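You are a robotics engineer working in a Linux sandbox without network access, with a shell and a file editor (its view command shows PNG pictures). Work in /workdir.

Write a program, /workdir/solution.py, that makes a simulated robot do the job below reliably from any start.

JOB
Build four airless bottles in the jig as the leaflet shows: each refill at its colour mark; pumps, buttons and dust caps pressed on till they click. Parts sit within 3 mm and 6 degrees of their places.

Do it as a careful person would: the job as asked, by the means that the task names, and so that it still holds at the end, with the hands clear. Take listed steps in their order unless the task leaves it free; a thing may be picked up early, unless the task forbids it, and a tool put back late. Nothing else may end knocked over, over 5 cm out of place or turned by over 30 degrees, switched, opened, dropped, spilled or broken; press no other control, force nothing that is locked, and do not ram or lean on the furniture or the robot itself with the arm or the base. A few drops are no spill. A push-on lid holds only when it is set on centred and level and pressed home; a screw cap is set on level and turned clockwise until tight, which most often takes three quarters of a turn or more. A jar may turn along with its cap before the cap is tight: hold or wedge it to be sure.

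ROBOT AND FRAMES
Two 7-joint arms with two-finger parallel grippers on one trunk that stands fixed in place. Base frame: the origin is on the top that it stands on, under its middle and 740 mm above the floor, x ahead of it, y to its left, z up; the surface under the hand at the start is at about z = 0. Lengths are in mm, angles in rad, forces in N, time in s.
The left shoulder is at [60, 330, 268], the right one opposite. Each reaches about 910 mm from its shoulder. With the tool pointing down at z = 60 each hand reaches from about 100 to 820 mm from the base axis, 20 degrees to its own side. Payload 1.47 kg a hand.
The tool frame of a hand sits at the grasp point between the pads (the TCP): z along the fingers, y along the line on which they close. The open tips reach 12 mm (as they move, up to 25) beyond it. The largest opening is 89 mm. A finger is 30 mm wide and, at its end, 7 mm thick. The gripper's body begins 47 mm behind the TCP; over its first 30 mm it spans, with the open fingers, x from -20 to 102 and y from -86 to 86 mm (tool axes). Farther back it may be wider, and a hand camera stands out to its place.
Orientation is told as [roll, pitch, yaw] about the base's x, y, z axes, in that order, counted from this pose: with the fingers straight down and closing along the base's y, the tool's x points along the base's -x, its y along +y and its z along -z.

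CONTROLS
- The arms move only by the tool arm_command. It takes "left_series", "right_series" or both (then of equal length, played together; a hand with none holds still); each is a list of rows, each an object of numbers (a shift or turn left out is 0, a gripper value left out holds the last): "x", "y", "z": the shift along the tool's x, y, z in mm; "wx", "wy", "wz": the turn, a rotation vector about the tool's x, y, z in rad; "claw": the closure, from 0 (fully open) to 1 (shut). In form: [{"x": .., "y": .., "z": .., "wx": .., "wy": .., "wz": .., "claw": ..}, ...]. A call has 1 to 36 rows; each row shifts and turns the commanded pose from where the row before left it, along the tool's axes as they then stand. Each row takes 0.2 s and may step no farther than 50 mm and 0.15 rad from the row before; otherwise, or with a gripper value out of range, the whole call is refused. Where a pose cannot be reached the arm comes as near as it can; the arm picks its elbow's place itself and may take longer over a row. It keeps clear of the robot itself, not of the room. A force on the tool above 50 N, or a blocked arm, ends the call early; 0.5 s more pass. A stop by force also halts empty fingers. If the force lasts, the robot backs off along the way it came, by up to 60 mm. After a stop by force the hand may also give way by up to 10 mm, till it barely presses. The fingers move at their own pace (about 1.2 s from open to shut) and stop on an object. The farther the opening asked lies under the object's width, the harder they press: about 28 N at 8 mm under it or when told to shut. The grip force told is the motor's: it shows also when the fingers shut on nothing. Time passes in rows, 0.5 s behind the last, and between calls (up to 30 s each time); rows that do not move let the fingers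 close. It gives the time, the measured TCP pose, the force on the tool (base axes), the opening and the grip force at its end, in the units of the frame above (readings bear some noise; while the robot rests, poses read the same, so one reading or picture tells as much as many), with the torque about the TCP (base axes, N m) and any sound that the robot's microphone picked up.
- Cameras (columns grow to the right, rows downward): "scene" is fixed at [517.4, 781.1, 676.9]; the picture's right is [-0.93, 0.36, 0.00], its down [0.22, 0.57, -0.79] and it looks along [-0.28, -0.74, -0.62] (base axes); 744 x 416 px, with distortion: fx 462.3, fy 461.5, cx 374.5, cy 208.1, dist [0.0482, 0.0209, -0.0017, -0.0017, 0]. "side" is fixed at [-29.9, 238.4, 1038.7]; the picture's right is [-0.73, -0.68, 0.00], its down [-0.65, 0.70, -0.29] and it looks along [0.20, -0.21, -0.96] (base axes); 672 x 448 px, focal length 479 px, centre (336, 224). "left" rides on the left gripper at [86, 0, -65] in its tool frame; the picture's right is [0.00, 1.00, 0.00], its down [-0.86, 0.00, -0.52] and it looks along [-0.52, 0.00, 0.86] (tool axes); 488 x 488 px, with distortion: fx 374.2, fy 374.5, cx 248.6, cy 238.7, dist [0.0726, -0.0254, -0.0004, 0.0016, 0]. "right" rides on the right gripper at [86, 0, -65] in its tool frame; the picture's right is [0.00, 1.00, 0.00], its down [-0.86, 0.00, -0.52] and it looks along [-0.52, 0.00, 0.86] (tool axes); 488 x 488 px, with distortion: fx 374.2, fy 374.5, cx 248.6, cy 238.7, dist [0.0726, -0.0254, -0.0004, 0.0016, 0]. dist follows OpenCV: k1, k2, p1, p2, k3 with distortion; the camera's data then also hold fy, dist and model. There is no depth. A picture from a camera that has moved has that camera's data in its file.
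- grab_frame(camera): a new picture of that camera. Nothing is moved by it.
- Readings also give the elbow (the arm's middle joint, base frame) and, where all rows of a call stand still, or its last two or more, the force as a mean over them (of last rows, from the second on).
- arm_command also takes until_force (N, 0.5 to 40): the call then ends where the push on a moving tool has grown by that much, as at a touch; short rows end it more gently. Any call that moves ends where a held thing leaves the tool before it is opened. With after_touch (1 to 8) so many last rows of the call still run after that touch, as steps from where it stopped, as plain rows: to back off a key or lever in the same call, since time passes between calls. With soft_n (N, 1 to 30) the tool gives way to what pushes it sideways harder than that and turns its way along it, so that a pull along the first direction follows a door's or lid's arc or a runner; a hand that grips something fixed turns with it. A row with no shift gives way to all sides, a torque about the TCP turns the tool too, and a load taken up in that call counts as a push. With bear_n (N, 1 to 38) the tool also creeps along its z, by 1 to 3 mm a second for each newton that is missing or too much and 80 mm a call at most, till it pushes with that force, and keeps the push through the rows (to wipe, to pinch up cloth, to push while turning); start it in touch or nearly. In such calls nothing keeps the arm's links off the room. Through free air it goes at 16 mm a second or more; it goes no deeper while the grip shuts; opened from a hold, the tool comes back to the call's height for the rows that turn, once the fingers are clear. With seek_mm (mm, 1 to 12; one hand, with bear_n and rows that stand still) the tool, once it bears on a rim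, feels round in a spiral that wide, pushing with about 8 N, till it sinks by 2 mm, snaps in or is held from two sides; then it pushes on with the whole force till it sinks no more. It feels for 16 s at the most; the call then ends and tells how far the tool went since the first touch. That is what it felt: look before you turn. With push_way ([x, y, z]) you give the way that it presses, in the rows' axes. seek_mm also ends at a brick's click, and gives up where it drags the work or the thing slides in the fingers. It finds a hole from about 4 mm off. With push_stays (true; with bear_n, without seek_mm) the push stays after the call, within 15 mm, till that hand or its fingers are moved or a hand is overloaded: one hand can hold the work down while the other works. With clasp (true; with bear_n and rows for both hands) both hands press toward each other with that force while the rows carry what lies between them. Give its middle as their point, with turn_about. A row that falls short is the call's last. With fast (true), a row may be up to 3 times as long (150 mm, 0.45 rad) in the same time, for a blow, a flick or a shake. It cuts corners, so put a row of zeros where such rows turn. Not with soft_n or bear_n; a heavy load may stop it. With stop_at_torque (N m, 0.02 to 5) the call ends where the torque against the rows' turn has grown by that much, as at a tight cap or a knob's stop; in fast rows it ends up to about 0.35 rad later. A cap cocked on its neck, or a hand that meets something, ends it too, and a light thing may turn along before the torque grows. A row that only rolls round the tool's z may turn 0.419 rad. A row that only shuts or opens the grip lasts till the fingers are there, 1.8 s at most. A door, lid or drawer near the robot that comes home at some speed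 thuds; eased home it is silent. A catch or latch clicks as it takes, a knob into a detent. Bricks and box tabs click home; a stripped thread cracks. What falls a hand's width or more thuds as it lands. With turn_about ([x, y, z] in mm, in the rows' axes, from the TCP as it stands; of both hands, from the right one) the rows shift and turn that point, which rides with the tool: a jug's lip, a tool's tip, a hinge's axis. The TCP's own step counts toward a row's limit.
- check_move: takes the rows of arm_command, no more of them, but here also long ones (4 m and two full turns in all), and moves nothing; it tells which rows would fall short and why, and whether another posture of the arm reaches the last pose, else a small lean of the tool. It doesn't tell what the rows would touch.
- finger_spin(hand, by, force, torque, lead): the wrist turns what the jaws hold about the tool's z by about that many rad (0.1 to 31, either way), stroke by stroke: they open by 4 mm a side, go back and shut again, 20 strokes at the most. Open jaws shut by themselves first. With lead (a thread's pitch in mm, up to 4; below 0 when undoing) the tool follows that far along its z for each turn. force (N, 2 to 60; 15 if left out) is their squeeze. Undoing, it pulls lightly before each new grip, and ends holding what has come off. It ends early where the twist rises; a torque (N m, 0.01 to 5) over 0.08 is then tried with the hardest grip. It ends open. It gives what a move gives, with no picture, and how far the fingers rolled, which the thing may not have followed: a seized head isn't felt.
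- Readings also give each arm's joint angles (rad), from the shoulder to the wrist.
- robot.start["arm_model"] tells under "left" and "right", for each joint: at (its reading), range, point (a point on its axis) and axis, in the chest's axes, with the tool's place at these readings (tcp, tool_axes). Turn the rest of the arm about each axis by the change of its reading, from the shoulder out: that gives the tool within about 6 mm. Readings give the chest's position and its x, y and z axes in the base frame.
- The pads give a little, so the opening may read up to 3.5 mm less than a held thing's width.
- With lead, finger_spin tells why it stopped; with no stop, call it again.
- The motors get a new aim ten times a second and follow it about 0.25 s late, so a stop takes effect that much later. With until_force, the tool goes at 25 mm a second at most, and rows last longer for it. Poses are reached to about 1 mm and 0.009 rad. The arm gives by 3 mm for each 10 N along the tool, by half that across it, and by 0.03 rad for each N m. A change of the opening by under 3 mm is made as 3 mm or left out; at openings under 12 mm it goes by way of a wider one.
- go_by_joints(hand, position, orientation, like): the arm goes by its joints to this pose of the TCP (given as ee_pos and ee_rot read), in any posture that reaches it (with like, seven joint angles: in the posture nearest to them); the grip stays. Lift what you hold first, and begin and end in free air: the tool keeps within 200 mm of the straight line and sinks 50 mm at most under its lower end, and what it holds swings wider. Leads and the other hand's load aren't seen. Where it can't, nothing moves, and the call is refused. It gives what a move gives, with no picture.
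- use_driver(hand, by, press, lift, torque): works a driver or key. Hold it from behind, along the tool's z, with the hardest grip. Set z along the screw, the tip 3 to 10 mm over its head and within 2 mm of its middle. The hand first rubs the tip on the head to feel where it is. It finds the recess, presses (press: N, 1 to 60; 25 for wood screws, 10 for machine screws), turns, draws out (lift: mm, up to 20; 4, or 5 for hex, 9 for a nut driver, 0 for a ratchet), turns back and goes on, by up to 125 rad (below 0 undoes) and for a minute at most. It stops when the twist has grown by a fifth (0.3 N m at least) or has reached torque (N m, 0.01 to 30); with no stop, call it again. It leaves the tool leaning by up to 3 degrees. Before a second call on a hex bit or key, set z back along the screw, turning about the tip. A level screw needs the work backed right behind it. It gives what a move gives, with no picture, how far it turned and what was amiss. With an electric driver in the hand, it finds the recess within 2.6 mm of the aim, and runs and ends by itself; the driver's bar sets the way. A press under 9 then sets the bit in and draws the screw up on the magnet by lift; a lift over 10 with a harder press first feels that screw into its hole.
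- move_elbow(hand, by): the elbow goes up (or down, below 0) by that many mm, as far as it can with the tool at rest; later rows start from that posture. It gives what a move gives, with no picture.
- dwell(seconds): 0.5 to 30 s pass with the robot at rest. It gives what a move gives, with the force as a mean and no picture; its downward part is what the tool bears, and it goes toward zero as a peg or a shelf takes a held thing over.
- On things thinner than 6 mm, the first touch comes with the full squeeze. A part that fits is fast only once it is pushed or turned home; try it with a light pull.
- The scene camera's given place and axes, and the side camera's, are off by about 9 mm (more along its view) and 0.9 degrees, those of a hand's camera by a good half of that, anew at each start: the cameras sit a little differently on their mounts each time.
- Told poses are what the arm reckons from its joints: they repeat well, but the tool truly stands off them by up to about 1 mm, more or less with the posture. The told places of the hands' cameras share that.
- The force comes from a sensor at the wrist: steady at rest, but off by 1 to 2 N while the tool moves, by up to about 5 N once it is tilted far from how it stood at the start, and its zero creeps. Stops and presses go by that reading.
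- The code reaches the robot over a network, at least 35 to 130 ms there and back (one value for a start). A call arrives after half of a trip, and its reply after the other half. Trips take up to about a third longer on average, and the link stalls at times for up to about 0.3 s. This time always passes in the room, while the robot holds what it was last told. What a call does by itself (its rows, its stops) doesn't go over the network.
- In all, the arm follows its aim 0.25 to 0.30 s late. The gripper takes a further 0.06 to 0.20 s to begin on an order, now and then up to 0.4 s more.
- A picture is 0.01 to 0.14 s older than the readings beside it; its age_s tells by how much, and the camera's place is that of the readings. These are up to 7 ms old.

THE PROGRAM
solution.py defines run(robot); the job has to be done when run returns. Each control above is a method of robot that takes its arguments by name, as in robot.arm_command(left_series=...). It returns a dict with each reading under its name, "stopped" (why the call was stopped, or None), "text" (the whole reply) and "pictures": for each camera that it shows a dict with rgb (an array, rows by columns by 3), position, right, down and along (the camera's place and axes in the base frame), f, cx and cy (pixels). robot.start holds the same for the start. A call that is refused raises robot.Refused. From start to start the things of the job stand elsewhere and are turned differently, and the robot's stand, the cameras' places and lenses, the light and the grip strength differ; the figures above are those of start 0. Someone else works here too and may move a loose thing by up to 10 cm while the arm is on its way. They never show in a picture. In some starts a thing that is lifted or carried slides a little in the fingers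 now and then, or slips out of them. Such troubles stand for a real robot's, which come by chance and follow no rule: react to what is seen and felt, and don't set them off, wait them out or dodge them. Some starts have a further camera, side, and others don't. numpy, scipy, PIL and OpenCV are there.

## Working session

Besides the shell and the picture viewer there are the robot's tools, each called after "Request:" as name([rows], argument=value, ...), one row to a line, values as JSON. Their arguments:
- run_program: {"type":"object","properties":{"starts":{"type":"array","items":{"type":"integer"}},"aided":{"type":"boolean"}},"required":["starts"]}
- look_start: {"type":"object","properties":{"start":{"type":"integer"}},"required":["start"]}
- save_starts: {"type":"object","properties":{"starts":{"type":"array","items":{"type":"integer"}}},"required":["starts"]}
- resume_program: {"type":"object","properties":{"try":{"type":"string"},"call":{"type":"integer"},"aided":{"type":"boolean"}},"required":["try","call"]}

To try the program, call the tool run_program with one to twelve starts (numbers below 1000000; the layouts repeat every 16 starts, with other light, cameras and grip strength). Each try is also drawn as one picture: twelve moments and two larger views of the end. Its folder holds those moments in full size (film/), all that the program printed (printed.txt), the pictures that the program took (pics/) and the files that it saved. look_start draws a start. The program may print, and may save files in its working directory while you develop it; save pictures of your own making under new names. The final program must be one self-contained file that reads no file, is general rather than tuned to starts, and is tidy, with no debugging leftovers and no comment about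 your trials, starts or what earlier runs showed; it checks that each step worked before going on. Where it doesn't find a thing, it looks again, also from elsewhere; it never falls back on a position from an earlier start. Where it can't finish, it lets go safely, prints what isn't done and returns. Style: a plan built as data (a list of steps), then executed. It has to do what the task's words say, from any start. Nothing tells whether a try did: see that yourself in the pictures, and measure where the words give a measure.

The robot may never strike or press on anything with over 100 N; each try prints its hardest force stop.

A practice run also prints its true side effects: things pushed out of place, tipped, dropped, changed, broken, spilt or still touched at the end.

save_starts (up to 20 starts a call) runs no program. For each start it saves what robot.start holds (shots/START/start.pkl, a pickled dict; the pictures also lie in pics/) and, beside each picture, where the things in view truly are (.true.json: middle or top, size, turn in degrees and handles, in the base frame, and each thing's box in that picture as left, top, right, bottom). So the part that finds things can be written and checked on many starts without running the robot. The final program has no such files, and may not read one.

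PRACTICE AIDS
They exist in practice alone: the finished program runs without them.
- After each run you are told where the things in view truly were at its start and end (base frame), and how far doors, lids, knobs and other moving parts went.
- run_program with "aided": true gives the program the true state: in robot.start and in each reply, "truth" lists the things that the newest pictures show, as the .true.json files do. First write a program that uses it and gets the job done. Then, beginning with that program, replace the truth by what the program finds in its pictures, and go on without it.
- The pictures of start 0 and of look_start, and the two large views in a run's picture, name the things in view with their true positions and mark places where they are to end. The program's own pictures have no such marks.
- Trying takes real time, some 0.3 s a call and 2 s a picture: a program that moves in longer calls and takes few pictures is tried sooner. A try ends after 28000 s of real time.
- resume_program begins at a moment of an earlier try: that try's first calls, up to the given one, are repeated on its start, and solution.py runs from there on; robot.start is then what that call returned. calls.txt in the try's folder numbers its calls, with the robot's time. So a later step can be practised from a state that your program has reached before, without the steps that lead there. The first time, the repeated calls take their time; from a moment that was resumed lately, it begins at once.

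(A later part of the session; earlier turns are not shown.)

```bash
cd /workdir && cat src/d_arm.py src/e_view.py
```

```text
# -------------------------------------------------------------------------------------- the arms

HOME = np.array([0.0, -0.3, 0.0, 1.9, 0.0, 1.4, 0.0])
JOINT_COST = np.array([1.0, 1.0, 0.7, 0.7, 0.5, 0.4, 0.15])
WIDEST = 89.0
TRUNK_BALLS = np.array([(-0.2 * z, 0, z, 58 if z < 140 else 35) for z in range(0, 500, 30)] + [(FOOT[0], y, 0, 62) for y in (FOOT[1], -FOOT[1])], float)


class Rig:
    """The robot with its latest readings."""

    def __init__(self, robot, world):
        self.robot, self.world, self.state = robot, world, dict(robot.start)
        self.arms = {hand: Arm(self, hand) for hand in HANDS}

    def call(self, control, **arguments):
        reply = getattr(self.robot, control)(**arguments)
        self.state.update(reply)
        return reply


class Arm:
    def __init__(self, rig, hand):
        self.rig, self.world, self.hand = rig, rig.world, hand
        self.mount = CAMERA_MOUNT       # where the camera truly sits in the tool frame
        self.slack = np.zeros(7)        # how far the joints truly stand beyond their readings
        self.held = None                # the part in the fingers, in the tool frame
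        self.random = np.random.default_rng(0)

    def reading(self, name):
        return np.array(self.rig.state[f"{self.hand}_{name}"], float)

    @property
    def other(self):
        return self.rig.arms[HANDS[1 - HANDS.index(self.hand)]]

    @property
    def posture(self):
        return self.reading("joint angles") + self.slack

    @property
    def opening(self):
        return float(self.reading("grip_width"))

    @property
    def tool(self):
        told = pose(Rotation.from_euler("xyz", self.reading("ee_rot")).as_matrix() @ FINGERS_DOWN, self.reading("ee_pos"))
        return told @ tool_error(self.hand, self.reading("joint angles"), self.slack)

    def load(self):
        """Balls round the gripper and what it holds, in the tool frame."""
        balls = gripper_balls(self.opening)
        return balls if self.held is None else np.vstack([balls, self.held.balls()])

    def balls(self, postures, load):
        frames = link_frames(self.hand, postures)
        links, tools = frames[:, BALL_LINK], tool_poses(self.hand, frames)
        centres = np.concatenate([np.einsum("nbij,bj->nbi", links[..., :3, :3], BALL_CENTRE) + links[..., :3, 3],
                                  load[:, :3] @ tools[:, :3, :3].transpose(0, 2, 1) + tools[:, None, :3, 3]], 1)
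        return centres, np.r_[BALL_RADIUS, load[:, 3]], np.r_[BALL_LINK, np.full(len(load), 7)]

    def balls_in_sight(self):
        """Balls round the parts of the robot that may show in this hand's pictures, apart from its fingers."""
        (own, own_radii, links), (theirs, their_radii, _) = (arm.balls(arm.posture, arm.load()) for arm in (self, self.other))
        return np.vstack([np.column_stack([own[0], own_radii])[links < 6], np.column_stack([theirs[0], their_radii]), TRUNK_BALLS])

    def clearance(self, postures, load, ignore=(), other=None):
        """For each posture, the room left over; other is the other arm's posture if not its present one."""
        centres, radii, links = self.balls(postures, load)
        moving, outer, inner = links > 1, links > 4, links < 3
        gaps = [(self.world.gap(centres[:, moving], ignore) - ball_margin(radii[moving])).min(1)]
        theirs, their_radii, _ = self.other.balls(self.other.posture if other is None else other, self.other.load())
        for a, a_radii, b, b_radii, margin in ((centres[:, outer], radii[outer], centres[:, inner], radii[inner], 8),
                                               (centres[:, moving], radii[moving], theirs, their_radii, 20)):
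            squares = (a ** 2).sum(-1)[:, :, None] + (b ** 2).sum(-1)[:, None] - 2 * a @ b.transpose(0, 2, 1)
            gaps.append((np.sqrt(np.maximum(squares, 0)) - a_radii[:, None] - b_radii).min((1, 2)) - margin)
        return np.min(gaps, 0)

    def best_postures(self, target, load, ignore=(), other=None):
        """Free postures at the target as (cost, posture), the most natural first."""
        found = postures_for(self.hand, target)
        cost = 0.5 * (found[:, 2] ** 2 + found[:, 4] ** 2) + 0.25 * abs(found - self.posture) @ JOINT_COST
        cost += 4 * np.maximum(0.3 - np.minimum(found - JOINT_LOW, JOINT_HIGH - found), 0).sum(1)
        keep = np.argsort(cost)[:160]
        if not len(keep):
            return []
        room = self.clearance(found[keep], load, ignore, other)
        cost = cost[keep] + np.maximum(25 - room, 0) / 25
        return [(cost[i], found[keep[i]]) for i in np.argsort(cost) if room[i] > 0]

    def route(self, goal, effort=300):
        """Postures to pass on a free way to the goal posture, or None."""
        start, load = self.posture, self.load()
        ends = self.clearance([start, goal], load)

        def free(a, b, wanted):
            way = np.linspace(a, b, 3 + int(abs(b - a) @ JOINT_COST / 0.035))
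            from_ends = [abs(way - end) @ JOINT_COST for end in (start, goal)]
            needed = np.min([np.full(len(way), wanted)] + [room - 1.5 + 40 * far for room, far in zip(ends, from_ends)], 0)
            return all((self.clearance(way[i::4], load) > needed[i::4]).all() for i in (2, 0, 1, 3) if i < len(way))

        def shortened(path, wanted):
            last = max(i for i in range(1, len(path)) if i == 1 or free(path[0], path[i], wanted))
            return [path[last]] + (shortened(path[last:], wanted) if last < len(path) - 1 else [])

        def nearest(tree, posture):
            return min(tree, key=lambda path: abs(path[-1] - posture) @ JOINT_COST)

        for wanted, rounds in ((18, effort // 5), (6, effort)):
            if free(start, goal, wanted):
                return [goal]
            trees = [[start]], [[goal]]
            for i in range(rounds):
                middle = start + self.random.uniform() * (goal - start)
                aim = middle + self.random.uniform() * (HOME - middle) * (JOINT_COST > 0.2) + min(0.15 + i / 80, 1) * self.random.normal(size=7)
                path = nearest(trees[i % 2], aim)
                via = path[-1] + (aim - path[-1]) * min(1, self.random.uniform(0.3, 1.5) / (abs(aim - path[-1]) @ JOINT_COST))
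                if within_limits(via) and free(path[-1], via, wanted):
                    trees[i % 2].append(path + [via])
                    facing = nearest(trees[1 - i % 2], via)
                    if free(via, facing[-1], wanted):
                        whole = path + [via] + facing[::-1]
                        return shortened(whole[::-1] if i % 2 else whole, wanted)
        return None

    def go(self, goal, route=None):
        """Go by the joints to a posture, in legs short enough to keep to the checked way."""
        route = route or self.route(goal)
        if route is None:
            raise Trouble(f"the {self.hand} arm finds no free way")
        for corner in route:
            start = self.posture
            for leg in np.linspace(start, corner, 2 + int((abs(corner - start) * JOINT_COST ** 0.5).max() / 0.7))[1:] - self.slack:
                target = tool_pose(self.hand, leg)
                try:
                    reply = self.rig.call("go_by_joints", hand=self.hand, position=target[:3, 3].tolist(), like=leg.tolist(),
                                          orientation=Rotation.from_matrix(target[:3, :3] @ FINGERS_DOWN).as_euler("xyz").tolist())
                except self.rig.robot.Refused as refusal:
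                    raise Trouble(f"the {self.hand} arm's move was refused: {refusal}") from None
                self.expect_no_stop(reply)

    def reach(self, targets):
        """Go to the most natural of these tool poses."""
        options = sorted((option for target in targets for option in self.best_postures(target, self.load())[:2]), key=lambda o: o[0])
        for _, posture in options[:4]:
            route = self.route(posture)
            if route is not None:
                return self.go(posture, route)
        raise Trouble(f"the {self.hand} arm can't reach its aim")

    def expect_no_stop(self, reply):
        if reply["stopped"]:
            raise Trouble(f"the {self.hand} arm was {reply['stopped']}")

    def command(self, rows, **options):
        try:
            return self.rig.call("arm_command", **{f"{self.hand}_series": rows}, **options)
        except self.rig.robot.Refused as refusal:
            raise Trouble(f"the {self.hand} arm's move was refused: {refusal}") from None

    def rows_to(self, target, step):
        start = self.tool
        shift, spin = target[:3, 3] - start[:3, 3], rotvec(start[:3, :3].T @ target[:3, :3])
        count = min(34, max(1, math.ceil(np.linalg.norm(shift) / step), math.ceil(np.linalg.norm(spin) / 0.12)))
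        return [dict(zip(("x", "y", "z", "wx", "wy", "wz"), map(float, np.r_[between(start, target, i / count)[:3, :3].T @ shift, spin] / count)))
                for i in range(count)]

    def line(self, target, step=30.0):
        """Move the tool straight to the target through free air."""
        self.expect_no_stop(self.command(self.rows_to(target, step)))
        if np.linalg.norm(self.tool[:3, 3] - target[:3, 3]) > 8:
            raise Trouble(f"the {self.hand} arm fell short of its aim")

    def set_opening(self, opening):
        self.command([{"claw": float(np.clip(1 - opening / WIDEST, 0, 1))}])

    def picture(self):
        return self.rig.call("grab_frame", camera=self.hand)["pictures"][self.hand]


# -------------------------------------------------------------------------------------- pictures

# The least tint of each colour, as the logarithms of green over red and of green over blue.
COLOURS = {"blue": (0.22, -0.23), "yellow": (-0.11, 0.7), "green": (0.27, 0.21), "pink": (-0.34, -0.11)}


def is_coloured(tones, colour):
    least = np.array(COLOURS[colour])
    along = tones[..., 1:] @ unit(least)
    return (along > np.linalg.norm(least)) & (along > 0.9 * np.linalg.norm(tones[..., 1:], axis=-1))


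def opponents(image):
    """Brightness, green against red and green against blue, a little smoothed."""
    return np.dstack([cv2.GaussianBlur(image.mean(-1), (0, 0), 0.7), cv2.GaussianBlur(image[..., [1, 1]] - image[..., [0, 2]], (0, 0), 1.1)])


class View:
    """A picture with its camera. For a hand's camera, the pose follows that arm's calibration."""

    def __init__(self, picture, arm=None):
        self.arm, self.rgb = arm, np.ascontiguousarray(picture["rgb"], np.uint8)
        axes = np.column_stack([picture["right"], picture["down"], picture["along"]])
        self.told = pose(Rotation.from_matrix(axes).as_matrix(), picture["position"])
        self.focal = np.array([picture["f"], picture.get("fy", picture["f"])])
        self.middle = np.array([picture["cx"], picture["cy"]])
        self.dist = np.array(picture.get("dist", np.zeros(5)), float)
        self.size = np.array(self.rgb.shape[1::-1])
        self.shades = opponents(self.rgb.astype(np.float32))
        self.level = cv2.GaussianBlur(self.shades[..., 0], (0, 0), 5) + 8
        self.tones = opponents(np.log(self.rgb.astype(np.float32) + 8))
        self.clear, self.frame = np.ones(self.rgb.shape[:2], np.uint8), self.told
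        if arm is not None:
            self.joints, self.opening, self.robot_balls = arm.reading("joint angles"), arm.opening, arm.balls_in_sight()
            self.follow_calibration()

    def tool_with(self, slack):
        return self.told @ inverse(CAMERA_MOUNT) @ tool_error(self.arm.hand, self.joints, slack)

    def follow_calibration(self):
        self.tool = self.tool_with(self.arm.slack)
        self.frame = self.tool @ self.arm.mount
        self.hide_robot(1.5)

    @property
    def eye(self):
        return self.frame[:3, 3]

    def project(self, points, frame=None):
        local = place(inverse(self.frame if frame is None else frame), points)
        x, y = np.moveaxis(local[..., :2] / np.maximum(local[..., 2:], 1), -1, 0)
        k1, k2, p1, p2, k3 = self.dist
        r2 = np.minimum(x * x + y * y, 1.5)
        gain = 1 + r2 * (k1 + r2 * (k2 + r2 * k3))
        bent = np.stack([x * gain + 2 * p1 * x * y + p2 * (r2 + 2 * x * x), y * gain + p1 * (r2 + 2 * y * y) + 2 * p2 * x * y], -1)
        return np.clip(bent * self.focal + self.middle, -5000, 5000)

    def rays(self, pixels):
        matrix = np.array([[self.focal[0], 0, self.middle[0]], [0, self.focal[1], self.middle[1]], [0, 0, 1]])
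        flat = cv2.undistortPoints(np.array(pixels, float).reshape(-1, 1, 2), matrix, self.dist).reshape(-1, 2)
        return np.column_stack([flat, np.ones(len(flat))]) @ self.frame[:3, :3].T

    def on_level(self, pixels, height):
        rays = self.rays(pixels)
        return self.eye + rays * ((height - self.eye[2]) / np.minimum(rays[:, 2], -1e-3))[:, None]

    def sample(self, image, pixels):
        """The image's values at these pixels; 0 outside it."""
        flat = np.asarray(pixels, np.float32).reshape(-1, 2)
        padded = np.zeros((math.ceil(max(len(flat), 1) / 1000), 1000, 2), np.float32)
        padded.reshape(-1, 2)[:len(flat)] = flat
        values = cv2.remap(image, padded, None, cv2.INTER_LINEAR)
        return values.reshape(-1, *image.shape[2:])[:len(flat)].reshape(*np.shape(pixels)[:-1], *image.shape[2:])

    def shows(self, pixels):
        return (self.sample(self.clear, pixels) > 0) & (pixels > 3).all(-1) & (pixels < self.size - 4).all(-1)

    def paint(self, image, points, value):
        """Fill the outline of a convex body."""
        points = np.asarray(points, float)
        points = points[place(inverse(self.frame), points)[:, 2] > 5]
        if len(points) > 2:
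            cv2.fillConvexPoly(image, cv2.convexHull(np.round(8 * self.project(points)).astype(np.int32)), value, shift=3)

    def paint_box(self, image, frame, low, high, margin=0.0):
        self.paint(image, place(frame, list(itertools.product(*zip(np.subtract(low, margin), np.add(high, margin))))), 0)

    def hide_robot(self, margin):
        self.clear[:] = 1
        tip, half = tip_reach(self.opening), self.opening / 2
        for side, (width, thick, low, high) in itertools.product((-1, 1), ((15.5, 7, 39, 0), (15.5, 14, 39, 11), (9, 22, 60, 33))):
            inner, outer = sorted((side * half, side * (half + thick)))
            self.paint_box(self.clear, self.tool, (-width, inner, tip - low), (width, outer, tip - high), margin)
        for *centre, radius in self.robot_balls:
            if unit(centre - self.eye) @ self.frame[:3, 2] > 0.3:
                self.paint(self.clear, circle(np.array(centre), unit(centre - self.eye), 1.08 * radius + 2, 16)[0], 0)

    @cached_property
    def edge_field(self):
        """Edge strength with the doubled angle of its normal, spread a little, as two layers."""
        dx, dy = (cv2.Sobel(self.shades, cv2.CV_32F, *order) / (8 * self.level[..., None]) for order in ((1, 0), (0, 1)))
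        power = (dx * dx + dy * dy).sum(-1)
        tensor = np.dstack([(dx * dx - dy * dy).sum(-1), 2 * (dx * dy).sum(-1)])
        strongest = cv2.dilate(power, np.ones((5, 5)))
        return cv2.GaussianBlur(tensor / (strongest + 0.03 ** 2)[..., None], (0, 0), 0.9)

    def edges(self, pixels, normals, reach):
        """For each pixel, how far along its normal the likeliest edge lies, and how strong that is (0 to 1)."""
        steps = np.arange(-math.ceil(reach) - 1.5, math.ceil(reach) + 1.6, 0.5)
        sideways = normals[:, ::-1] * [1, -1]
        lines = pixels[:, None] + steps[:, None] * normals[:, None]
        profile = np.mean([self.sample(self.shades, lines + s * sideways[:, None]) for s in (-1.5, 0, 1.5)], 0)
        slope = np.linalg.norm(profile[:, 2:] - profile[:, :-2], axis=-1) / np.maximum(self.sample(self.level, pixels), 8)[:, None]
        before, peak, after = slope[:, :-2], slope[:, 1:-1], slope[:, 2:]
        offsets = steps[2:-2] + 0.25 * (after - before) / np.maximum(2 * peak - before - after, 1e-6)
        is_edge = (peak >= before) & (peak > after) & self.shows(lines)[:, 2:-2]
        strength = is_edge * peak ** 2 / (peak ** 2 + 0.035 ** 2)
        best = np.argmax(strength * peak ** 0.25 * np.exp(-0.5 * (steps[2:-2] / (0.6 * reach)) ** 2), 1)
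        rows = np.arange(len(pixels))
        return np.where(is_edge, offsets, 0)[rows, best], strength[rows, best]


def normals_of(view, points, tangents, frame=None):
    pixels = view.project(points, frame)
    way = unit(view.project(points + 0.1 * tangents, frame) - pixels)
    return pixels, way[..., ::-1] * [1, -1]


def fit_edges(views, outline, guess, spread, reaches, camera=None, start=None):
    """Fit a model's edges to the pictures and return its parameters.

    outline(view, parameters) gives points on the edges, their tangents and their weights, always as many;
    spread tells how far each parameter may lie from the guess; reaches are the search widths, round by
    round, in mm; camera(view, parameters), if given, is the camera's pose; start, if given, is a better first guess.
    """
    guess, spread = np.array(guess, float), np.array(spread, float)
    values, free = np.array(guess if start is None else start), np.flatnonzero(spread)
    for reach in reaches:
        matrix, vector = np.diag(spread[free] ** -2.0), (guess - values)[free] / spread[free] ** 2
        for view in views:
            frame = camera(view, values) if camera else view.frame
            points, tangents, weights = outline(view, values)
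            pixels, normals = normals_of(view, points, tangents, frame)
            use = (weights > 0) & view.shows(pixels)
            if use.sum() < 6:
                continue
            width = max(1.5, reach * view.focal[0] / np.linalg.norm(points[use].mean(0) - frame[:3, 3]))
            offsets, strength = view.edges(pixels[use], normals[use], width)
            slopes = np.zeros((use.sum(), len(free)))
            for column, i in enumerate(free):
                nudged = values + 1e-3 * np.eye(len(values))[i]
                shifted = view.project(outline(view, nudged)[0][use], camera(view, nudged) if camera else frame)
                slopes[:, column] = ((shifted - pixels[use]) * normals[use]).sum(1) / 1e-3
            trust = weights[use] * strength / (1 + (offsets / (0.45 * width)) ** 2) ** 2
            matrix, vector = matrix + slopes.T @ (trust[:, None] * slopes), vector + slopes.T @ (trust * offsets)
        values[free] += np.linalg.solve(matrix, vector)
    return values


def edge_match(views, outline, values):
    """The share of a model's edges that the pictures bear out."""
    found = total = 0.0
    for view in views:
        points, tangents, weights = outline(view, values)
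        pixels, normals = normals_of(view, points, tangents)
        use = (weights > 0) & view.shows(pixels)
        if use.any():
            width = max(1.5, 0.8 * view.focal[0] / np.linalg.norm(points[use].mean(0) - view.eye))
            offsets, strength = view.edges(pixels[use], normals[use], width)
            found += (weights[use] * strength * np.exp(-(offsets / width) ** 2)).sum()
            total += weights[use].sum()
    return found / (total + 3)


def segment(a, b, spacing):
    count = max(2, round(np.linalg.norm(np.subtract(b, a)) / spacing))
    return np.linspace(a, b, count + 2)[1:-1], np.tile(unit(np.subtract(b, a)), (count, 1))


def rectangle(low, high, height, spacing):
    corners = [(low[0], low[1], height), (high[0], low[1], height), (high[0], high[1], height), (low[0], high[1], height)]
    return [segment(a, b, spacing) for a, b in zip(corners, corners[1:] + corners[:1])]


def circle(centre, axis, radius, count):
    u, v = across(axis)
    angles = np.linspace(0, 2 * np.pi, count, endpoint=False)[:, None]
    return centre + radius * (np.cos(angles) * u + np.sin(angles) * v), np.cos(angles) * v - np.sin(angles) * u


def joined(pieces):
    return [np.concatenate(column) for column in zip(*pieces)]
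```

```bash
cd /workdir && cat src/f_room.py src/g_find.py
```

```text
# ------------------------------------------------------------------------- the mat, jig and leaflet

PITCH, MARK_X, MARK_SIZE, HOLE_MOUTH = 62.0, -32.9, np.array([11.1, 33.8]), 18.0
JIG_ON_MAT = np.array([100.0, 440.0])
SLOTS = PITCH * (np.arange(4) - 1.5)
JIG_EDGES = joined(rectangle(JIG_LOW, JIG_HIGH, 0, 8) + [
    side for y in SLOTS for side in rectangle([MARK_X, y] - MARK_SIZE / 2, [MARK_X, y] + MARK_SIZE / 2, 0, 3.5)])


def level_frame(x, y, z, yaw):
    return pose(turn(yaw * UP), (x, y, z))


def find_marks(view):
    """The middles of the jig's colour marks in this view, by colour."""
    marks = {}
    for colour in COLOURS:
        for contour in cv2.findContours(view.clear * is_coloured(view.tones, colour), cv2.RETR_EXTERNAL, cv2.CHAIN_APPROX_NONE)[0]:
            pixels = contour[:, 0].astype(float)
            if len(pixels) > 30 and view.shows(pixels + [0, 3]).all() and view.shows(pixels).all():
                flat = view.on_level(pixels, JIG_TOP)[:, :2].astype(np.float32)
                middle, size, _ = cv2.minAreaRect(flat)
                if (abs(np.sort(size) - MARK_SIZE) < [2.6, 4]).all() and cv2.contourArea(flat) > 0.78 * size[0] * size[1]:
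                    marks.setdefault(colour, []).append(np.array([*middle, JIG_TOP]))
    return marks


def find_jig(views):
    """The jig's frame and its marks' colours in the order of the holes, or None."""
    seen = [find_marks(view) for view in views]
    middles = {}
    for colour in COLOURS:
        spots = np.array([spot for marks in seen for spot in marks.get(colour, [])])
        if not len(spots):
            return None
        close = np.linalg.norm(spots[:, None] - spots, axis=-1) < 18
        middles[colour] = spots[close[close.sum(1).argmax()]].mean(0)
    order = sorted(middles, key=lambda colour: middles[colour][1])
    row = np.array([middles[colour] for colour in order])
    if abs(np.linalg.norm(np.diff(row, axis=0), axis=1) - PITCH).max() > 14:
        return None
    yaw = math.atan2(row[0, 0] - row[3, 0], row[3, 1] - row[0, 1])
    return level_frame(*(row.mean(0) - turn(yaw * UP) @ (MARK_X * EX)), yaw), order


def calibrate(views, jig, order):
    """Set the cameras' mounts and the joints' slack from views of the jig; returns the jig's frame."""
    def errors(hand, values):
        own = values[3 + 12 * HANDS.index(hand):][:12]
        return CAMERA_MOUNT @ pose(turn(own[3:6] / 100), own[:3]), np.append(own[6:] / 100, 0)

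    def camera(view, values):
        mount, slack = errors(view.arm.hand, values)
        return view.tool_with(slack) @ mount

    def jig_frame(values):
        return jig @ level_frame(*values[:2], 0, values[2] / 100)

    def outline(view, values):
        frame = jig_frame(values)
        return place(frame, JIG_EDGES[0]), JIG_EDGES[1] @ frame[:3, :3].T, np.full(len(JIG_EDGES[0]), 0.25)

    def misses(values):
        return np.concatenate([(view.project(place(jig_frame(values), marks), camera(view, values)) - pixels).ravel()
                               for view, marks, pixels in pairs] + [values / spread])

    spread, pairs = np.array([20, 20, 5] + 2 * ([5] * 3 + [1] * 3 + [0.25] * 6), float), []
    for view in views:
        seen = [(mark, spot) for colour, spots in find_marks(view).items() for spot in spots
                if np.linalg.norm(spot - place(jig, mark := (MARK_X, SLOTS[order.index(colour)], 0))) < 20]
        if seen:
            pairs.append((view, [mark for mark, _ in seen], view.project([spot for _, spot in seen])))
    values = optimize.least_squares(misses, np.zeros(len(spread)), loss="soft_l1").x
    values = fit_edges([view for view, _, _ in pairs], outline, np.zeros(len(spread)), spread, (2, 1.2, 0.9, 0.9, 0.9), camera, values)
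    for view in views:
        view.arm.mount, view.arm.slack = errors(view.arm.hand, values)
        view.follow_calibration()
    return jig_frame(values)


def measure_mat(views, world):
    def outline(view, values):
        pieces = []
        for points, tangents in rectangle((0, 0), (1, 1), 0, 0.03):
            points = np.column_stack([values + points[:, :2] * MAT_SIZE, np.full(len(points), MAT_TOP)])
            pieces.append((points, tangents, 1.0 * (((view.eye - points) * np.cross(tangents, UP)).sum(1) < -5)))
        return joined(pieces)

    world.mat_low = fit_edges(views, outline, world.jig[:2, 3] - JIG_ON_MAT, (10, 10), (12, 7, 4, 2, 1.5))
    world.mat_high = world.mat_low + MAT_SIZE


def measure_leaflet(views, world):
    half = LEAFLET_SIZE[0] / 2
    edges = joined([segment((0, -half, 3), (0, half, 3), 12)] + [segment((0, y, 0), (0, y, 250), 8) for y in (-half, half)])

    def outline(view, values):
        frame = level_frame(*values[:2], 0, values[2] / 100) @ pose(turn(LEAFLET_LEAN * EY))
        return place(frame, edges[0]), edges[1] @ frame[:3, :3].T, np.ones(len(edges[0]))

    guesses = [(world.mat_high[0] + 10, (world.mat_low[1] + world.mat_high[1]) / 2 + shift, 0) for shift in (-20, 0, 20)]
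    values = max((fit_edges(views, outline, guess, (8, 15, 2), (8, 5, 3, 2)) for guess in guesses), key=lambda v: edge_match(views, outline, v))
    world.leaflet = level_frame(*values[:2], 0, values[2] / 100)


# --------------------------------------------------------------------------------- finding the parts

CELL = 2.0


def outline_plan(shape, spacing):
    """Rows of radius, height and angle for points on the shape's rims; the angle is infinite on its two flanks."""
    rows = []
    for radius, low, high in shape.bands:
        count = max(1, round((high - low) / spacing))
        rows += [(radius, low + (i + 0.5) * (high - low) / count, side) for i in range(count) for side in (-np.inf, np.inf)]
        rows += [(radius, height, a) for height in (low, high) for a in np.linspace(0, 2 * np.pi, round(6 * radius / spacing), endpoint=False)]
    return np.array(rows).T


def part_edges(shape, foot, axis, eye, plan):
    """Points, tangents and weights of the edges that such a part shows; foot and axis may be arrays."""
    foot, axis = foot[..., None, :], axis[..., None, :]
    radius, height, angles = plan[:, :, None]
    toward = eye - foot - dot(eye - foot, axis) * axis
    distance, flank = np.sqrt(dot(toward, toward)), np.isinf(angles)
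    angles = np.where(flank, np.sign(angles) * np.arccos(np.minimum(radius / distance, 1)), angles)
    outward = np.cos(angles) * toward / distance + np.sin(angles) * np.cross(axis, toward / distance)
    points, tangents = foot + height * axis + radius * outward, np.where(flank, axis, np.cross(axis, outward))
    seen_length = np.linalg.norm(np.cross(tangents, unit(eye - points)), axis=-1)
    weights = np.where(hidden(shape, foot, axis, points, eye), 0.1 * shape.clear, 1.0) * seen_length
    return points, tangents, weights * ~(flank & (distance < radius))[..., 0]


def resting_height(shape, middles, axes, world):
    """How high the middles of such parts lie when they rest on the mat or the table."""
    u = unit(np.cross(axes, [0.6, 0.8, 0.01]))
    angles = np.linspace(0, 2 * np.pi, 16, endpoint=False)[:, None, None, None]
    ring = np.cos(angles) * u + np.sin(angles) * np.cross(axes, u)
    radius, low, high = shape.bands[0]
    hull = np.concatenate([share * radius * ring + (height - shape.height / 2) * axes for share, height in (
        (1, low), (1, high), (1, high / 2), (0.5, low), (0.5, shape.height))])
    return (world.floor(middles + hull) - hull[..., 2]).max(0)


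class Sighting:
    """What stands out from the bare mat and table in a view, drawn on the table's plane."""

    def __init__(self, view, world, cells):
        self.view, self.corner = view, cells[0, 0]
        bare = view.clear.copy()
        for box in world.boxes():
            view.paint_box(bare, *box, margin=3)
        pixels = view.project(cells)
        tones = view.sample(view.tones, pixels)
        known = (view.sample(bare, pixels) > 0) & view.shows(pixels) & (unit(view.eye - cells)[..., 2] > 0.5)
        top, foot = world.inside_mat(cells + (view.eye - cells) * MAT_TOP / view.eye[2]), world.inside_mat(cells)
        mat, table = known & (top > 3), known & (np.maximum(top, foot) < -4) & (world.wall_gap(cells) > 12)
        self.marked = np.zeros(known.shape, np.float32)
        window = np.ones((round(64 / CELL) | 1,) * 2)
        for region, paleness in ((mat, tones @ [1.5, -4, -2]), (table, tones @ [0, 5.5, -5.5])):
            plain = cv2.erode(np.where(region, cv2.GaussianBlur(paleness, (0, 0), 0.7), 1e3), window)
            plain = cv2.dilate(np.where(plain < 1e3, plain, -1e3), window)
            self.marked[region] = np.clip((paleness - plain - 0.4) / 0.3, 0, 1)[region]
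        self.known = (mat | table).astype(np.float32)
        self.marked[np.any([is_coloured(tones, colour) for colour in COLOURS], 0)] = 1

    def cell_of(self, points):
        eye = self.view.eye
        return ((eye + (points - eye) * eye[2] / np.maximum(eye[2] - points[..., 2:], 1) - self.corner) / CELL)[..., 1::-1]

    def at(self, points):
        """Whether something shows at these points, and whether that can be told."""
        return np.moveaxis(self.view.sample(np.dstack([self.marked * self.known, self.known]), self.cell_of(points)), -1, 0)

    def strike_out(self, part):
        rims = np.concatenate([circle(part.at(h), part.axis, r + 3, 16)[0] for r, low, high in part.shape.bands for h in (low - 2, high + 2)])
        cv2.fillConvexPoly(self.known, cv2.convexHull(np.round(self.cell_of(rims)).astype(np.int32)), 0)


def floor_cells(world, low=(-np.inf, -np.inf), high=(np.inf, np.inf)):
    low, high = np.maximum(np.maximum(world.mat_low - 190, (-20, -np.inf)), low), np.minimum(world.mat_high + 190, high)
    x, y = np.meshgrid(*(np.arange(a, b, CELL) for a, b in zip(low, high)), indexing="ij")
    return np.stack([x, y, 0 * x], -1)


def lumps(sightings, cells, world):
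    """Patches of cells over which the views agree that something is there."""
    filled = 0
    for height in (10, 21):
        points = cells + (world.floor(cells) + height)[..., None] * UP
        marked, known = np.sum([sighting.at(points) for sighting in sightings], 0)
        filled = np.maximum(filled, marked / (known + 0.45))
    labels, count = ndimage.label(ndimage.binary_opening(ndimage.binary_closing(filled > 0.56, np.ones((3, 3))), np.ones((4, 4))))
    return [cells[labels == i] for i in range(1, count + 1) if (labels == i).sum() * CELL ** 2 > 110]


def part_at(shape, middle, axis):
    return Part(shape, middle - axis * shape.height / 2, axis)


def likely_axes(shape, spot, world, standing):
    """Directions in which such a part could rest near this spot; for a plain cylinder, one of each two opposite ones."""
    one_way = len(shape.bands) == 1
    if standing:
        return np.array([UP] if one_way or shape is REFILL else [UP, -UP])
    count = 48 if shape.height > 50 else 20
    level = [turn(yaw * UP) @ EX for yaw in np.linspace(0, 2 * np.pi, count, endpoint=False)]
    axes = level[:count // 2] if one_way else level
    if abs(world.inside_mat(spot)) < shape.height / 2 + 8:
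        beyond = np.r_[world.mat_low - spot[:2], spot[:2] - world.mat_high]
        for outward in np.array([-EX, -EY, EX, EY])[abs(beyond) < shape.height / 2 + 8]:
            axes = axes + [math.cos(tilt) * UP + math.sin(tilt) * outward for tilt in (0.36, 0.5, 0.66, 0.85, -0.5, -0.9)]
            sloped = [unit(way - UP * (way @ outward) * MAT_TOP / (0.7 * shape.height)) for way in level if abs(way @ outward) > 0.4]
            axes = axes + ([way for way in sloped if way[2] > 0] if one_way else sloped)
    return np.array(axes)


def search(shape, spots, axes, views, world):
    """The poses, among all these spots and axes, whose edges agree best with the views."""
    middles = np.repeat(spots[None] * [1, 1, 0], len(axes), 0)
    middles[..., 2] = resting_height(shape, middles, axes[:, None], world)
    anchor, plan = middles.mean((0, 1)), outline_plan(shape, 7)
    agreement, total = 0, 0
    for view in views:
        points, tangents, weights = part_edges(shape, anchor - axes * shape.height / 2, axes, view.eye, plan)
        pixels, normals = normals_of(view, points, tangents)
        weights = weights * view.shows(pixels)
        shifts = view.project(middles) - view.project(anchor)
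        field = view.sample(view.edge_field, pixels[:, None] + shifts[:, :, None])
        doubled = np.stack([normals[..., 0] ** 2 - normals[..., 1] ** 2, 2 * normals[..., 0] * normals[..., 1]], -1)
        agreement, total = agreement + np.einsum("asmk,amk->as", field, doubled * weights[..., None]), total + weights.sum(1)[:, None]
    scores, found = agreement / (total + 5), []
    for _ in range(2):
        a, s = np.unravel_index(scores.argmax(), scores.shape)
        found.append((scores[a, s], part_at(shape, middles[a, s], axes[a])))
        scores[(axes @ axes[a] > 0.93)[:, None] & (np.linalg.norm(middles - middles[a, s], axis=-1) < 6)] = -1
    return found


def visible_edges(part, view, plan, screens):
    points, tangents, weights = part_edges(part.shape, part.foot, part.axis, view.eye, plan)
    for screen in screens:
        weights = weights * np.where(screen.hides(points, view.eye), 0.3 * screen.shape.clear, 1)
    return points, tangents, weights


def screens_of(part, views, others):
    """Those of the other parts that may stand between this one and a camera."""
    lines = np.concatenate([np.linspace(part.centre, part.centre + 200 * unit(view.eye - part.centre), 14) for view in views])
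    return [other for other in others if other is not part and other.gap(lines).min() < part.shape.height / 2 + 10]


def refit(part, views, spread, reaches, others=(), axes=np.eye(3)):
    """The part as it fits the views best; spread bounds its shifts along and (in 0.01 rad) its turns about the axes."""
    plan, screens = outline_plan(part.shape, 3.5), screens_of(part, views, others)

    def changed(values):
        return part_at(part.shape, part.centre + axes @ values[:3], turn(axes @ values[3:] / 100) @ part.axis)

    def outline(view, values):
        return visible_edges(changed(values), view, plan, screens)

    values = fit_edges(views, outline, np.zeros(6), spread, reaches)
    out = changed(values)
    out.colour, out.score = part.colour, edge_match(views, outline, values)
    return out


def refit_at_rest(part, views, world, reaches, others=()):
    if abs(part.axis[2]) > 0.995:
        return refit(part, views, (5, 5, 0, 0, 0, 0), reaches, others)
    if abs(part.axis[2]) < 0.04:
        return refit(part, views, (5, 5, 0.1, 0, 0, 15), reaches, others)
    return refit(part, views, (5, 5, 0.7, 6, 6, 10), reaches, others)


def flank_tones(part, view, low, high):
    """The tones on the side of the part that faces the camera, between two heights."""
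    toward = view.eye - part.foot
    toward = unit(toward - (toward @ part.axis) * part.axis)
    radius = next(r for r, _, top in part.shape.bands if top > low)
    points = np.array([part.at(h) + radius * turn(a * part.axis) @ toward for h in np.linspace(low, high, 6) for a in (-0.5, 0, 0.5)])
    pixels = view.project(points)
    return view.sample(view.tones, pixels)[view.shows(pixels) & ~part.hides(points, view.eye)]


def appraise(part, sightings):
    """Lower a part's score as far as its surface is not what the views show, and note a refill's colour."""
    shape = part.shape
    low, high = {PUMP: (20, 25), REFILL: (8, 62)}.get(shape, (4, shape.height - 4))
    tones = np.concatenate([flank_tones(part, sighting.view, low, high) for sighting in sightings])
    shares = {colour: is_coloured(tones, colour).sum() / (len(tones) + 1) for colour in COLOURS}
    colour = max(shares, key=shares.get)
    inner = np.concatenate([circle(part.at(h), part.axis, 7, 5)[0] for h in np.linspace(low, high, 6)])
    marked, known = np.sum([sighting.at(inner) for sighting in sightings], (0, 2))
    part.score *= np.interp((marked + 3) / (known + 4), (0.25, 0.8), (0.3, 1))
    part.score *= np.interp(shares[colour], (0.2, 0.6), (0.3, 1)) if shape is REFILL else np.interp(shares[colour], (0.3, 0.8), (1, 0.3))
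    part.colour = colour if shape is REFILL else None
    return part


def views_of_spot(views, spot, count):
    seeing = [view for view in views if view.shows(view.project(spot + np.array([0 * UP, 15 * UP, 30 * UP]))).sum() > 1]
    return sorted(seeing, key=lambda view: np.linalg.norm(view.eye - spot))[:count]


def explain(lump, sightings, world, shapes, others):
    """The parts that may account for a lump, the likeliest first."""
    middle = lump.mean(0)
    views = views_of_spot([sighting.view for sighting in sightings], middle + world.floor(middle) * UP, 5)
    sightings, found = [sighting for sighting in sightings if sighting.view in views], []
    steps = np.array([(x, y, 0) for x in (-4, 0, 4) for y in (-4, 0, 4)])
    for standing, spacing in ((True, 2), (False, 3)):
        if not views or (found and found[0].score > SURE):
            break
        spots = spacing * np.unique(np.round((lump[:, None] + steps * standing).reshape(-1, 3) / spacing), axis=0)
        spots = spots[np.argsort(np.linalg.norm(spots - middle, axis=1))[:1500 if standing else 130]]
        guesses = [guess for shape in shapes for guess in search(shape, spots, likely_axes(shape, middle, world, standing), views, world)]
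        guesses.sort(key=lambda guess: -guess[0])
        found += [appraise(refit_at_rest(part, views, world, (2.5, 1.5, 1), others), sightings)
                  for score, part in guesses[:5] if score > 0.6 * guesses[0][0] > 0]
        found.sort(key=lambda part: -part.score)
    return found


SURE, LIKELY = 0.55, 0.36


def find_parts(views, world, known, low=(-np.inf, -np.inf), high=(np.inf, np.inf), shapes=SHAPES):
    """The parts that the views show in a region besides the known ones, and the lumps that nothing accounts for."""
    cells = floor_cells(world, np.subtract(low, 110), np.add(high, 110))
    sightings, unspoilt = ([Sighting(view, world, cells) for view in views] for _ in range(2))
    found, fresh, rest = [], list(known), []
    for bar in (SURE, LIKELY, LIKELY, None):
        for part, sighting in itertools.product(fresh, sightings):
            sighting.strike_out(part)
        rest, fresh = lumps(sightings, floor_cells(world, low, high), world), []
        if bar is None:
            break
        best = [options[0] for lump in rest if (options := explain(lump, unspoilt, world, shapes, known + found))]
        for part in sorted(best, key=lambda part: -part.score):
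            if part.score > bar and all(other.gap(part.balls()[:, :3]).min() > 0.6 * part.shape.radius for other in known + found + fresh):
                fresh.append(part)
        found += fresh
    return found, rest
```

```bash
cd /workdir && cat work/env.py work/t_find.py work/par.sh work/survey.py work/exp1.py work/exp1b.py
```

```text
import sys,glob,pickle,time,json
for f in sorted(glob.glob('/workdir/src/[a-x]_*.py')): exec(compile(open(f).read(),f,'exec'))
np.set_printoptions(suppress=True,precision=2,linewidth=170)
class FakeRobot:
    def __init__(s,r): s.start=r
def views_of(L,W=None):
    rig=Rig(FakeRobot(L[0][2]),W); V=[]
    for tag,h,r,p in L:
        rig.state=dict(r); v=View(p,rig.arms[h]); v.tag=tag; v.read=r; V.append(v)
    return rig.arms,V
def load(s):
    lo,L=pickle.load(open(sorted(glob.glob(f'/workdir/runs/00[5-7]_start{s}/log.pkl'))[-1],'rb'))
    return (lo,)+views_of(L)
def truth(s):
    T={}
    for f in glob.glob(f'/workdir/shots/{s%16}/pics/*.true.json'):
        for t in json.load(open(f))['things']: T[(t['name'],tuple(t['centre']))]=t
    return list(T.values())
def montage(ims,cols,path='/workdir/work/m.png'):
    H=max(i.shape[0] for i in ims); W=max(i.shape[1] for i in ims); rows=(len(ims)+cols-1)//cols
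    M=np.zeros((rows*H,cols*W,3),np.uint8)
    for k,i in enumerate(ims): M[k//cols*H:k//cols*H+i.shape[0],k%cols*W:k%cols*W+i.shape[1]]=i
    cv2.imwrite(path,M[:,:,::-1])
STARTS=[s for s in range(16) if glob.glob(f'/workdir/runs/00[5-7]_start{s}/log.pkl')]
def setup(s):
    import os
    lo,arms,V=load(s); c=f'/workdir/work/cache{s}.pkl'
    if os.path.exists(c):
        d,m,order=pickle.load(open(c,'rb')); W=World(*d)
        for h in m: arms[h].mount,arms[h].slack=m[h]
        for v in V: v.follow_calibration()
    else:
        J,order=find_jig(V); W=World(lo,lo+MAT_SIZE,calibrate(V,J,order)); measure_mat(V,W); print(s,'leaflet',measure_leaflet(V,W),W.leaflet[:3,3]-W.jig[:3,3],rotvec(W.leaflet[:3,:3]),W.mat_low-W.jig[:2,3],W.mat_high-W.jig[:2,3])
        pickle.dump(((W.mat_low,W.mat_high,W.jig,W.leaflet),{h:(a.mount,a.slack) for h,a in arms.items()},order),open(c,'wb'))
    return W,arms,V
def crop(v,parts,c,half=45,size=240,draw=True,gamma=0.7):
    px=v.project(np.array(c,float)); h=half*v.focal[0]/np.linalg.norm(v.eye-c); k=size/(2*h)
    M=np.array([[k,0,size/2-k*px[0]],[0,k,size/2-k*px[1]]]); im=cv2.warpAffine((255*(v.rgb/255.)**gamma).astype(np.uint8),M,(size,size),flags=cv2.INTER_CUBIC)
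    for p,col in zip(parts if draw else [],[(255,0,0),(0,255,255),(255,255,0),(255,0,255)]*9):
        pts,t,w=visible_edges(p,v,outline_plan(p.shape,3),[])
        for q in v.project(pts[w>.15])@M[:,:2].T+M[:,2]: cv2.circle(im,(int(round(q[0])),int(round(q[1]))),0,col,1)
    return im
exec(open('/workdir/work/env.py').read())
NAME={'outer shell':SHELL,'serum refill':REFILL,'airless pump':PUMP,'push button':BUTTON,'dust cap':CAP}
for s in [int(a) for a in sys.argv[1:]] or STARTS:
    W,arms,V=setup(s); t=time.time(); F,rest=find_parts(V,W,[]); T=truth(s); err=[]; notes=[]
    pickle.dump([(SHAPES.index(p.shape),p.foot,p.axis,p.colour,p.score) for p in F],open(f'/workdir/work/parts{s}.pkl','wb'))
    for q in T:
        p=min(F,key=lambda p:np.linalg.norm(p.centre-q['centre'])); d=p.centre-q['centre']
        if p.shape is not NAME[q['name']] or np.linalg.norm(d)>2.2 or abs(np.degrees(np.arccos(abs(p.axis[2])))-q['tilt'])>5: notes.append(f"   BAD {q['name']} {q['centre']} tilt {q['tilt']} got {p.shape.name} {d.round(1)} {p.axis} {p.score:.2f}")
        else: err.append(d)
    print(s,[sum(p.shape is x for p in F) for x in SHAPES],''.join(sorted(p.colour[0] for p in F if p.colour)),'minscore',[round(min([p.score for p in F if p.shape is x]+[9]),2) for x in SHAPES],'err',np.mean(err,0)[:2],np.std(err,0)[:2],'rest',[(*l.mean(0)[:2].round(),len(l)) for l in rest],round(time.time()-t),'s')
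    for p in F:
        if p.axis[2]<.99 or p.score<.45: notes.append(f"   odd {p.shape.name} {p.centre.round()} {p.axis} {p.score:.2f}")
    print('\n'.join(notes).replace('np.float64',''))
export OMP_NUM_THREADS=1 OPENBLAS_NUM_THREADS=1
p=$1; shift; a=(); b=(); i=0; for s in "$@"; do if [ $((i%2)) = 0 ]; then a+=($s); else b+=($s); fi; i=$((i+1)); done
python3 $p ${a[@]} > /tmp/a.txt 2>&1 & python3 $p ${b[@]} > /tmp/b.txt 2>&1; wait
cat /tmp/a.txt /tmp/b.txt | sed 's/np.float64//g' | grep -v -e leaflet -e '^$' | cut -c1-260
import pickle
def proj0(p,X):
    R=np.array([p['right'],p['down'],p['along']],float); Y=(np.asarray(X,float)-p['position'])@R.T
    x=Y[...,0]/Y[...,2]; y=Y[...,1]/Y[...,2]
    k1,k2,p1,p2,k3=p.get('dist',[0]*5); r2=x*x+y*y; g=1+k1*r2+k2*r2*r2+k3*r2**3
    uv=np.stack([p['f']*x*g+p['cx'],p.get('fy',p['f'])*y*g+p['cy']],-1); uv[(Y[...,2]<1)|(r2>1.3)]=-1000
    return uv
def mat0(p):
    X,Y=np.meshgrid(np.arange(700,0,-2.),np.arange(700,-700,-2.),indexing='ij'); uv=proj0(p,np.stack([X,Y,0*X+10],-1)).astype(np.float32)
    o=cv2.GaussianBlur(cv2.remap(p['rgb'],uv[...,0],uv[...,1],cv2.INTER_LINEAR),(0,0),1.5).astype(float)+4
    l=np.log(o); a=l[...,1]-l[...,0]; b=l[...,1]-l[...,2]
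    core=(slice(130,250),slice(220,480)); v=o[core].mean(-1); d=(v<np.percentile(v,50))&(v>6)
    a0,b0=np.median(a[core][d]),np.median(b[core][d])
    m=(a>a0-0.1)&(abs(b-b0)<0.15)&(o.mean(-1)<2.2*np.median(v))&(o.mean(-1)>6)
    m=cv2.morphologyEx(m.astype(np.uint8),cv2.MORPH_OPEN,np.ones((7,7)))
    ys=np.where(m.sum(0)>25)[0]; xs=np.where(m.sum(1)>40)[0]
    return np.array([700-2*xs[-1],700-2*ys[-1]],float)
def eye_poses(target,dist,pitch,yaws):
    out=[]
    for yaw in yaws:
        T=pose(tool_axes(yaw,pitch)); C=T@CAMERA_MOUNT
        out.append(moved(T,target-dist*C[:3,2]-C[:3,3]))
    return out
def run(robot):
    lo=mat0(robot.start['pictures']['scene']); W=World(lo,lo+MAT_SIZE); rig=Rig(robot,W); log=[]
    def pic(tag,a):
        p=a.picture(); log.append((tag,a.hand,{k:v for k,v in rig.state.items() if k not in('pictures','text')},p))

    def park(a):
        y=W.mat_low[1]+40 if a.hand=='right' else W.mat_high[1]-40
        a.reach([pose(tool_axes(yaw),[330,np.clip(abs(y),400,480)*np.sign(y),480]) for yaw in np.arange(-3,3.2,.5)])
    yaws=np.arange(-3,3.2,0.5)
    for h,cols in (('left',(4,3,2)),('right',(0,1))):
        a=rig.arms[h]; park(a.other)
        for n,c in enumerate(cols):
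            for x in ((50,290),(290,50))[n%2]:
                try: a.reach(eye_poses(np.array([lo[0]+x,lo[1]+50+195*c,10]),400,0.54,yaws)); pic('survey',a)
                except Trouble as e: print('TROUBLE',e)
        J=np.array([lo[0]+100,lo[1]+440,36])
        for yaw in (0,1.57,3.14,-1.57):
            try: a.reach(eye_poses(J,270,0.1,[yaw-.3,yaw,yaw+.3])); pic('jig',a)
            except Trouble as e: print('TROUBLE',e)
    pickle.dump((lo,log),open('log.pkl','wb'))
import pickle
exec_src=None
def proj0(p,X):
    R=np.array([p['right'],p['down'],p['along']],float); Y=(np.asarray(X,float)-p['position'])@R.T
    x=Y[...,0]/Y[...,2]; y=Y[...,1]/Y[...,2]
    k1,k2,p1,p2,k3=p.get('dist',[0]*5); r2=x*x+y*y; g=1+k1*r2+k2*r2*r2+k3*r2**3
    uv=np.stack([p['f']*x*g+p['cx'],p.get('fy',p['f'])*y*g+p['cy']],-1); uv[(Y[...,2]<1)|(r2>1.3)]=-1000
    return uv
def mat0(p):
    X,Y=np.meshgrid(np.arange(700,0,-2.),np.arange(700,-700,-2.),indexing='ij'); uv=proj0(p,np.stack([X,Y,0*X+10],-1)).astype(np.float32)
    o=cv2.GaussianBlur(cv2.remap(p['rgb'],uv[...,0],uv[...,1],cv2.INTER_LINEAR),(0,0),1.5).astype(float)+4
    l=np.log(o); a=l[...,1]-l[...,0]; b=l[...,1]-l[...,2]
    core=(slice(130,250),slice(220,480)); v=o[core].mean(-1); d=(v<np.percentile(v,50))&(v>6)
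    a0,b0=np.median(a[core][d]),np.median(b[core][d])
    m=(a>a0-0.1)&(abs(b-b0)<0.15)&(o.mean(-1)<2.2*np.median(v))&(o.mean(-1)>6)
    m=cv2.morphologyEx(m.astype(np.uint8),cv2.MORPH_OPEN,np.ones((7,7)))
    ys=np.where(m.sum(0)>25)[0]; xs=np.where(m.sum(1)>40)[0]
    return np.array([700-2*xs[-1],700-2*ys[-1]],float)
def eye_poses(target,dist,pitch,yaws):
    out=[]
    for yaw in yaws:
        T=pose(tool_axes(yaw,pitch)); C=T@CAMERA_MOUNT
        out.append(moved(T,target-dist*C[:3,2]-C[:3,3]))
    return out
def run(robot):
    np.set_printoptions(suppress=True,precision=1,linewidth=170)
    lo=mat0(robot.start['pictures']['scene']); W=World(lo,lo+MAT_SIZE); rig=Rig(robot,W); log=[]; out=open('out.txt','w')
    def P(*x): print(*x,file=out,flush=True)
    def pic(tag,a):
        p=a.picture(); log.append((tag,a.hand,{k:v for k,v in rig.state.items() if k not in('pictures','text')},p)); return View(p,a)
    def park(a):
        y=W.mat_low[1]+40 if a.hand=='right' else W.mat_high[1]-40
        a.reach([pose(tool_axes(yaw),[330,np.clip(abs(y),400,480)*np.sign(y),480]) for yaw in np.arange(-3,3.2,.5)])
    def show(tag,a,r):
        if 'step' in tag and a.reading('ft_force')[2]<0.7 and 'heard' not in r: return
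        P(tag,'tcp',a.tool[:3,3],'tip',round(a.tool[2,3]-tip_reach(a.opening),1),'F',a.reading('ft_force'),'w',a.opening,'stop',(r['stopped'] or '')[:50],[l for l in r['text'].split('\n') if not l.startswith(('left_','right','t:','chest','left j','stopped','taken'))],'T',a.reading('torque')*100)
    KEYS=set(robot.start)|{'stopped','text','truth'}
    V=[]
    for h in ('right','left'):
        a=rig.arms[h]; park(a.other)
        J=np.array([lo[0]+100,lo[1]+440,36])
        for yaw in (0,1.57,3.14,-1.57):
            try: a.reach(eye_poses(J,270,0.1,[yaw-.3,yaw,yaw+.3])); V.append(pic('jig',a))
            except Trouble as e: P('TROUBLE',e)
    J,order=find_jig(V); J=calibrate(V,J,order); W.jig=J; P(J,order)
    hole=place(J,[0,92.6,0])
    a=rig.arms['left']; b=rig.arms['right']
    def side(tag):
        b.reach(eye_poses(np.r_[hole[:2],95],250,-0.6,np.arange(0.6,2.6,0.2))+eye_poses(np.r_[hole[:2],95],290,-0.5,np.arange(0.6,2.6,0.2))) if not hasattr(b,'there') else None
        b.there=1; pic(tag,b)
    def pick(xy,ztip,w):
        if hasattr(b,'there'): del b.there; park(b)
        a.reach([pose(tool_axes(y),[*xy,220]) for y in (0,)]); a.set_opening(w+24)
        a.line(pose(tool_axes(0),[*xy,ztip+tip_reach(w)])); a.set_opening(w-9); show('grip',a,rig.state)
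        a.line(pose(tool_axes(0),[*xy,230])); a.line(pose(tool_axes(0),[*hole[:2],230]))
    def insert(name,z0,z1,press):
        a.line(pose(tool_axes(0),[*hole[:2],z0+tip_reach(a.opening)])); pic(name+'_hover',a); side(name+'_hover_side')
        r=a.command(a.rows_to(pose(tool_axes(0),[*hole[:2],z1+tip_reach(a.opening)]),2),until_force=4); show(name+' touch',a,r)
        side(name+'_touch_side')
        n=0
        for i in range(press):
            r=a.command([{'z':1.0},{},{}]); show(name+' step',a,r); n+=1
            if a.reading('ft_force')[2]>25: break
        if n: show('back',a,a.command([{'z':-a.reading('ft_force')[2]/1.7},{},{}]))
        side(name+'_pressed_side')
        a.set_opening(a.opening+16); show('open',a,rig.state); a.line(pose(tool_axes(0),[*hole[:2],230])); pic(name+'_done',a); side(name+'_done_side')
        P([ (t['name'],t['centre'],t['tilt'],t['foot_top_z']) for t in rig.state.get('truth',[]) if np.hypot(*(t['centre'][:2]-hole[:2]))<20])
    try:
        pick((385,272),62,32); insert('shell',100,55,0)
        pick((343,393),68,26); insert('refill',158,91,0)
        pick((380,164),15,32); insert('pump',115,85,14)
        pick((284,-115),15,23); insert('button',140,100,24)
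        pick((364,-228),26,32); insert('cap',160,100,24)
    except Trouble as e: P('TROUBLE',e)
    pickle.dump((lo,log),open('log.pkl','wb'))
```

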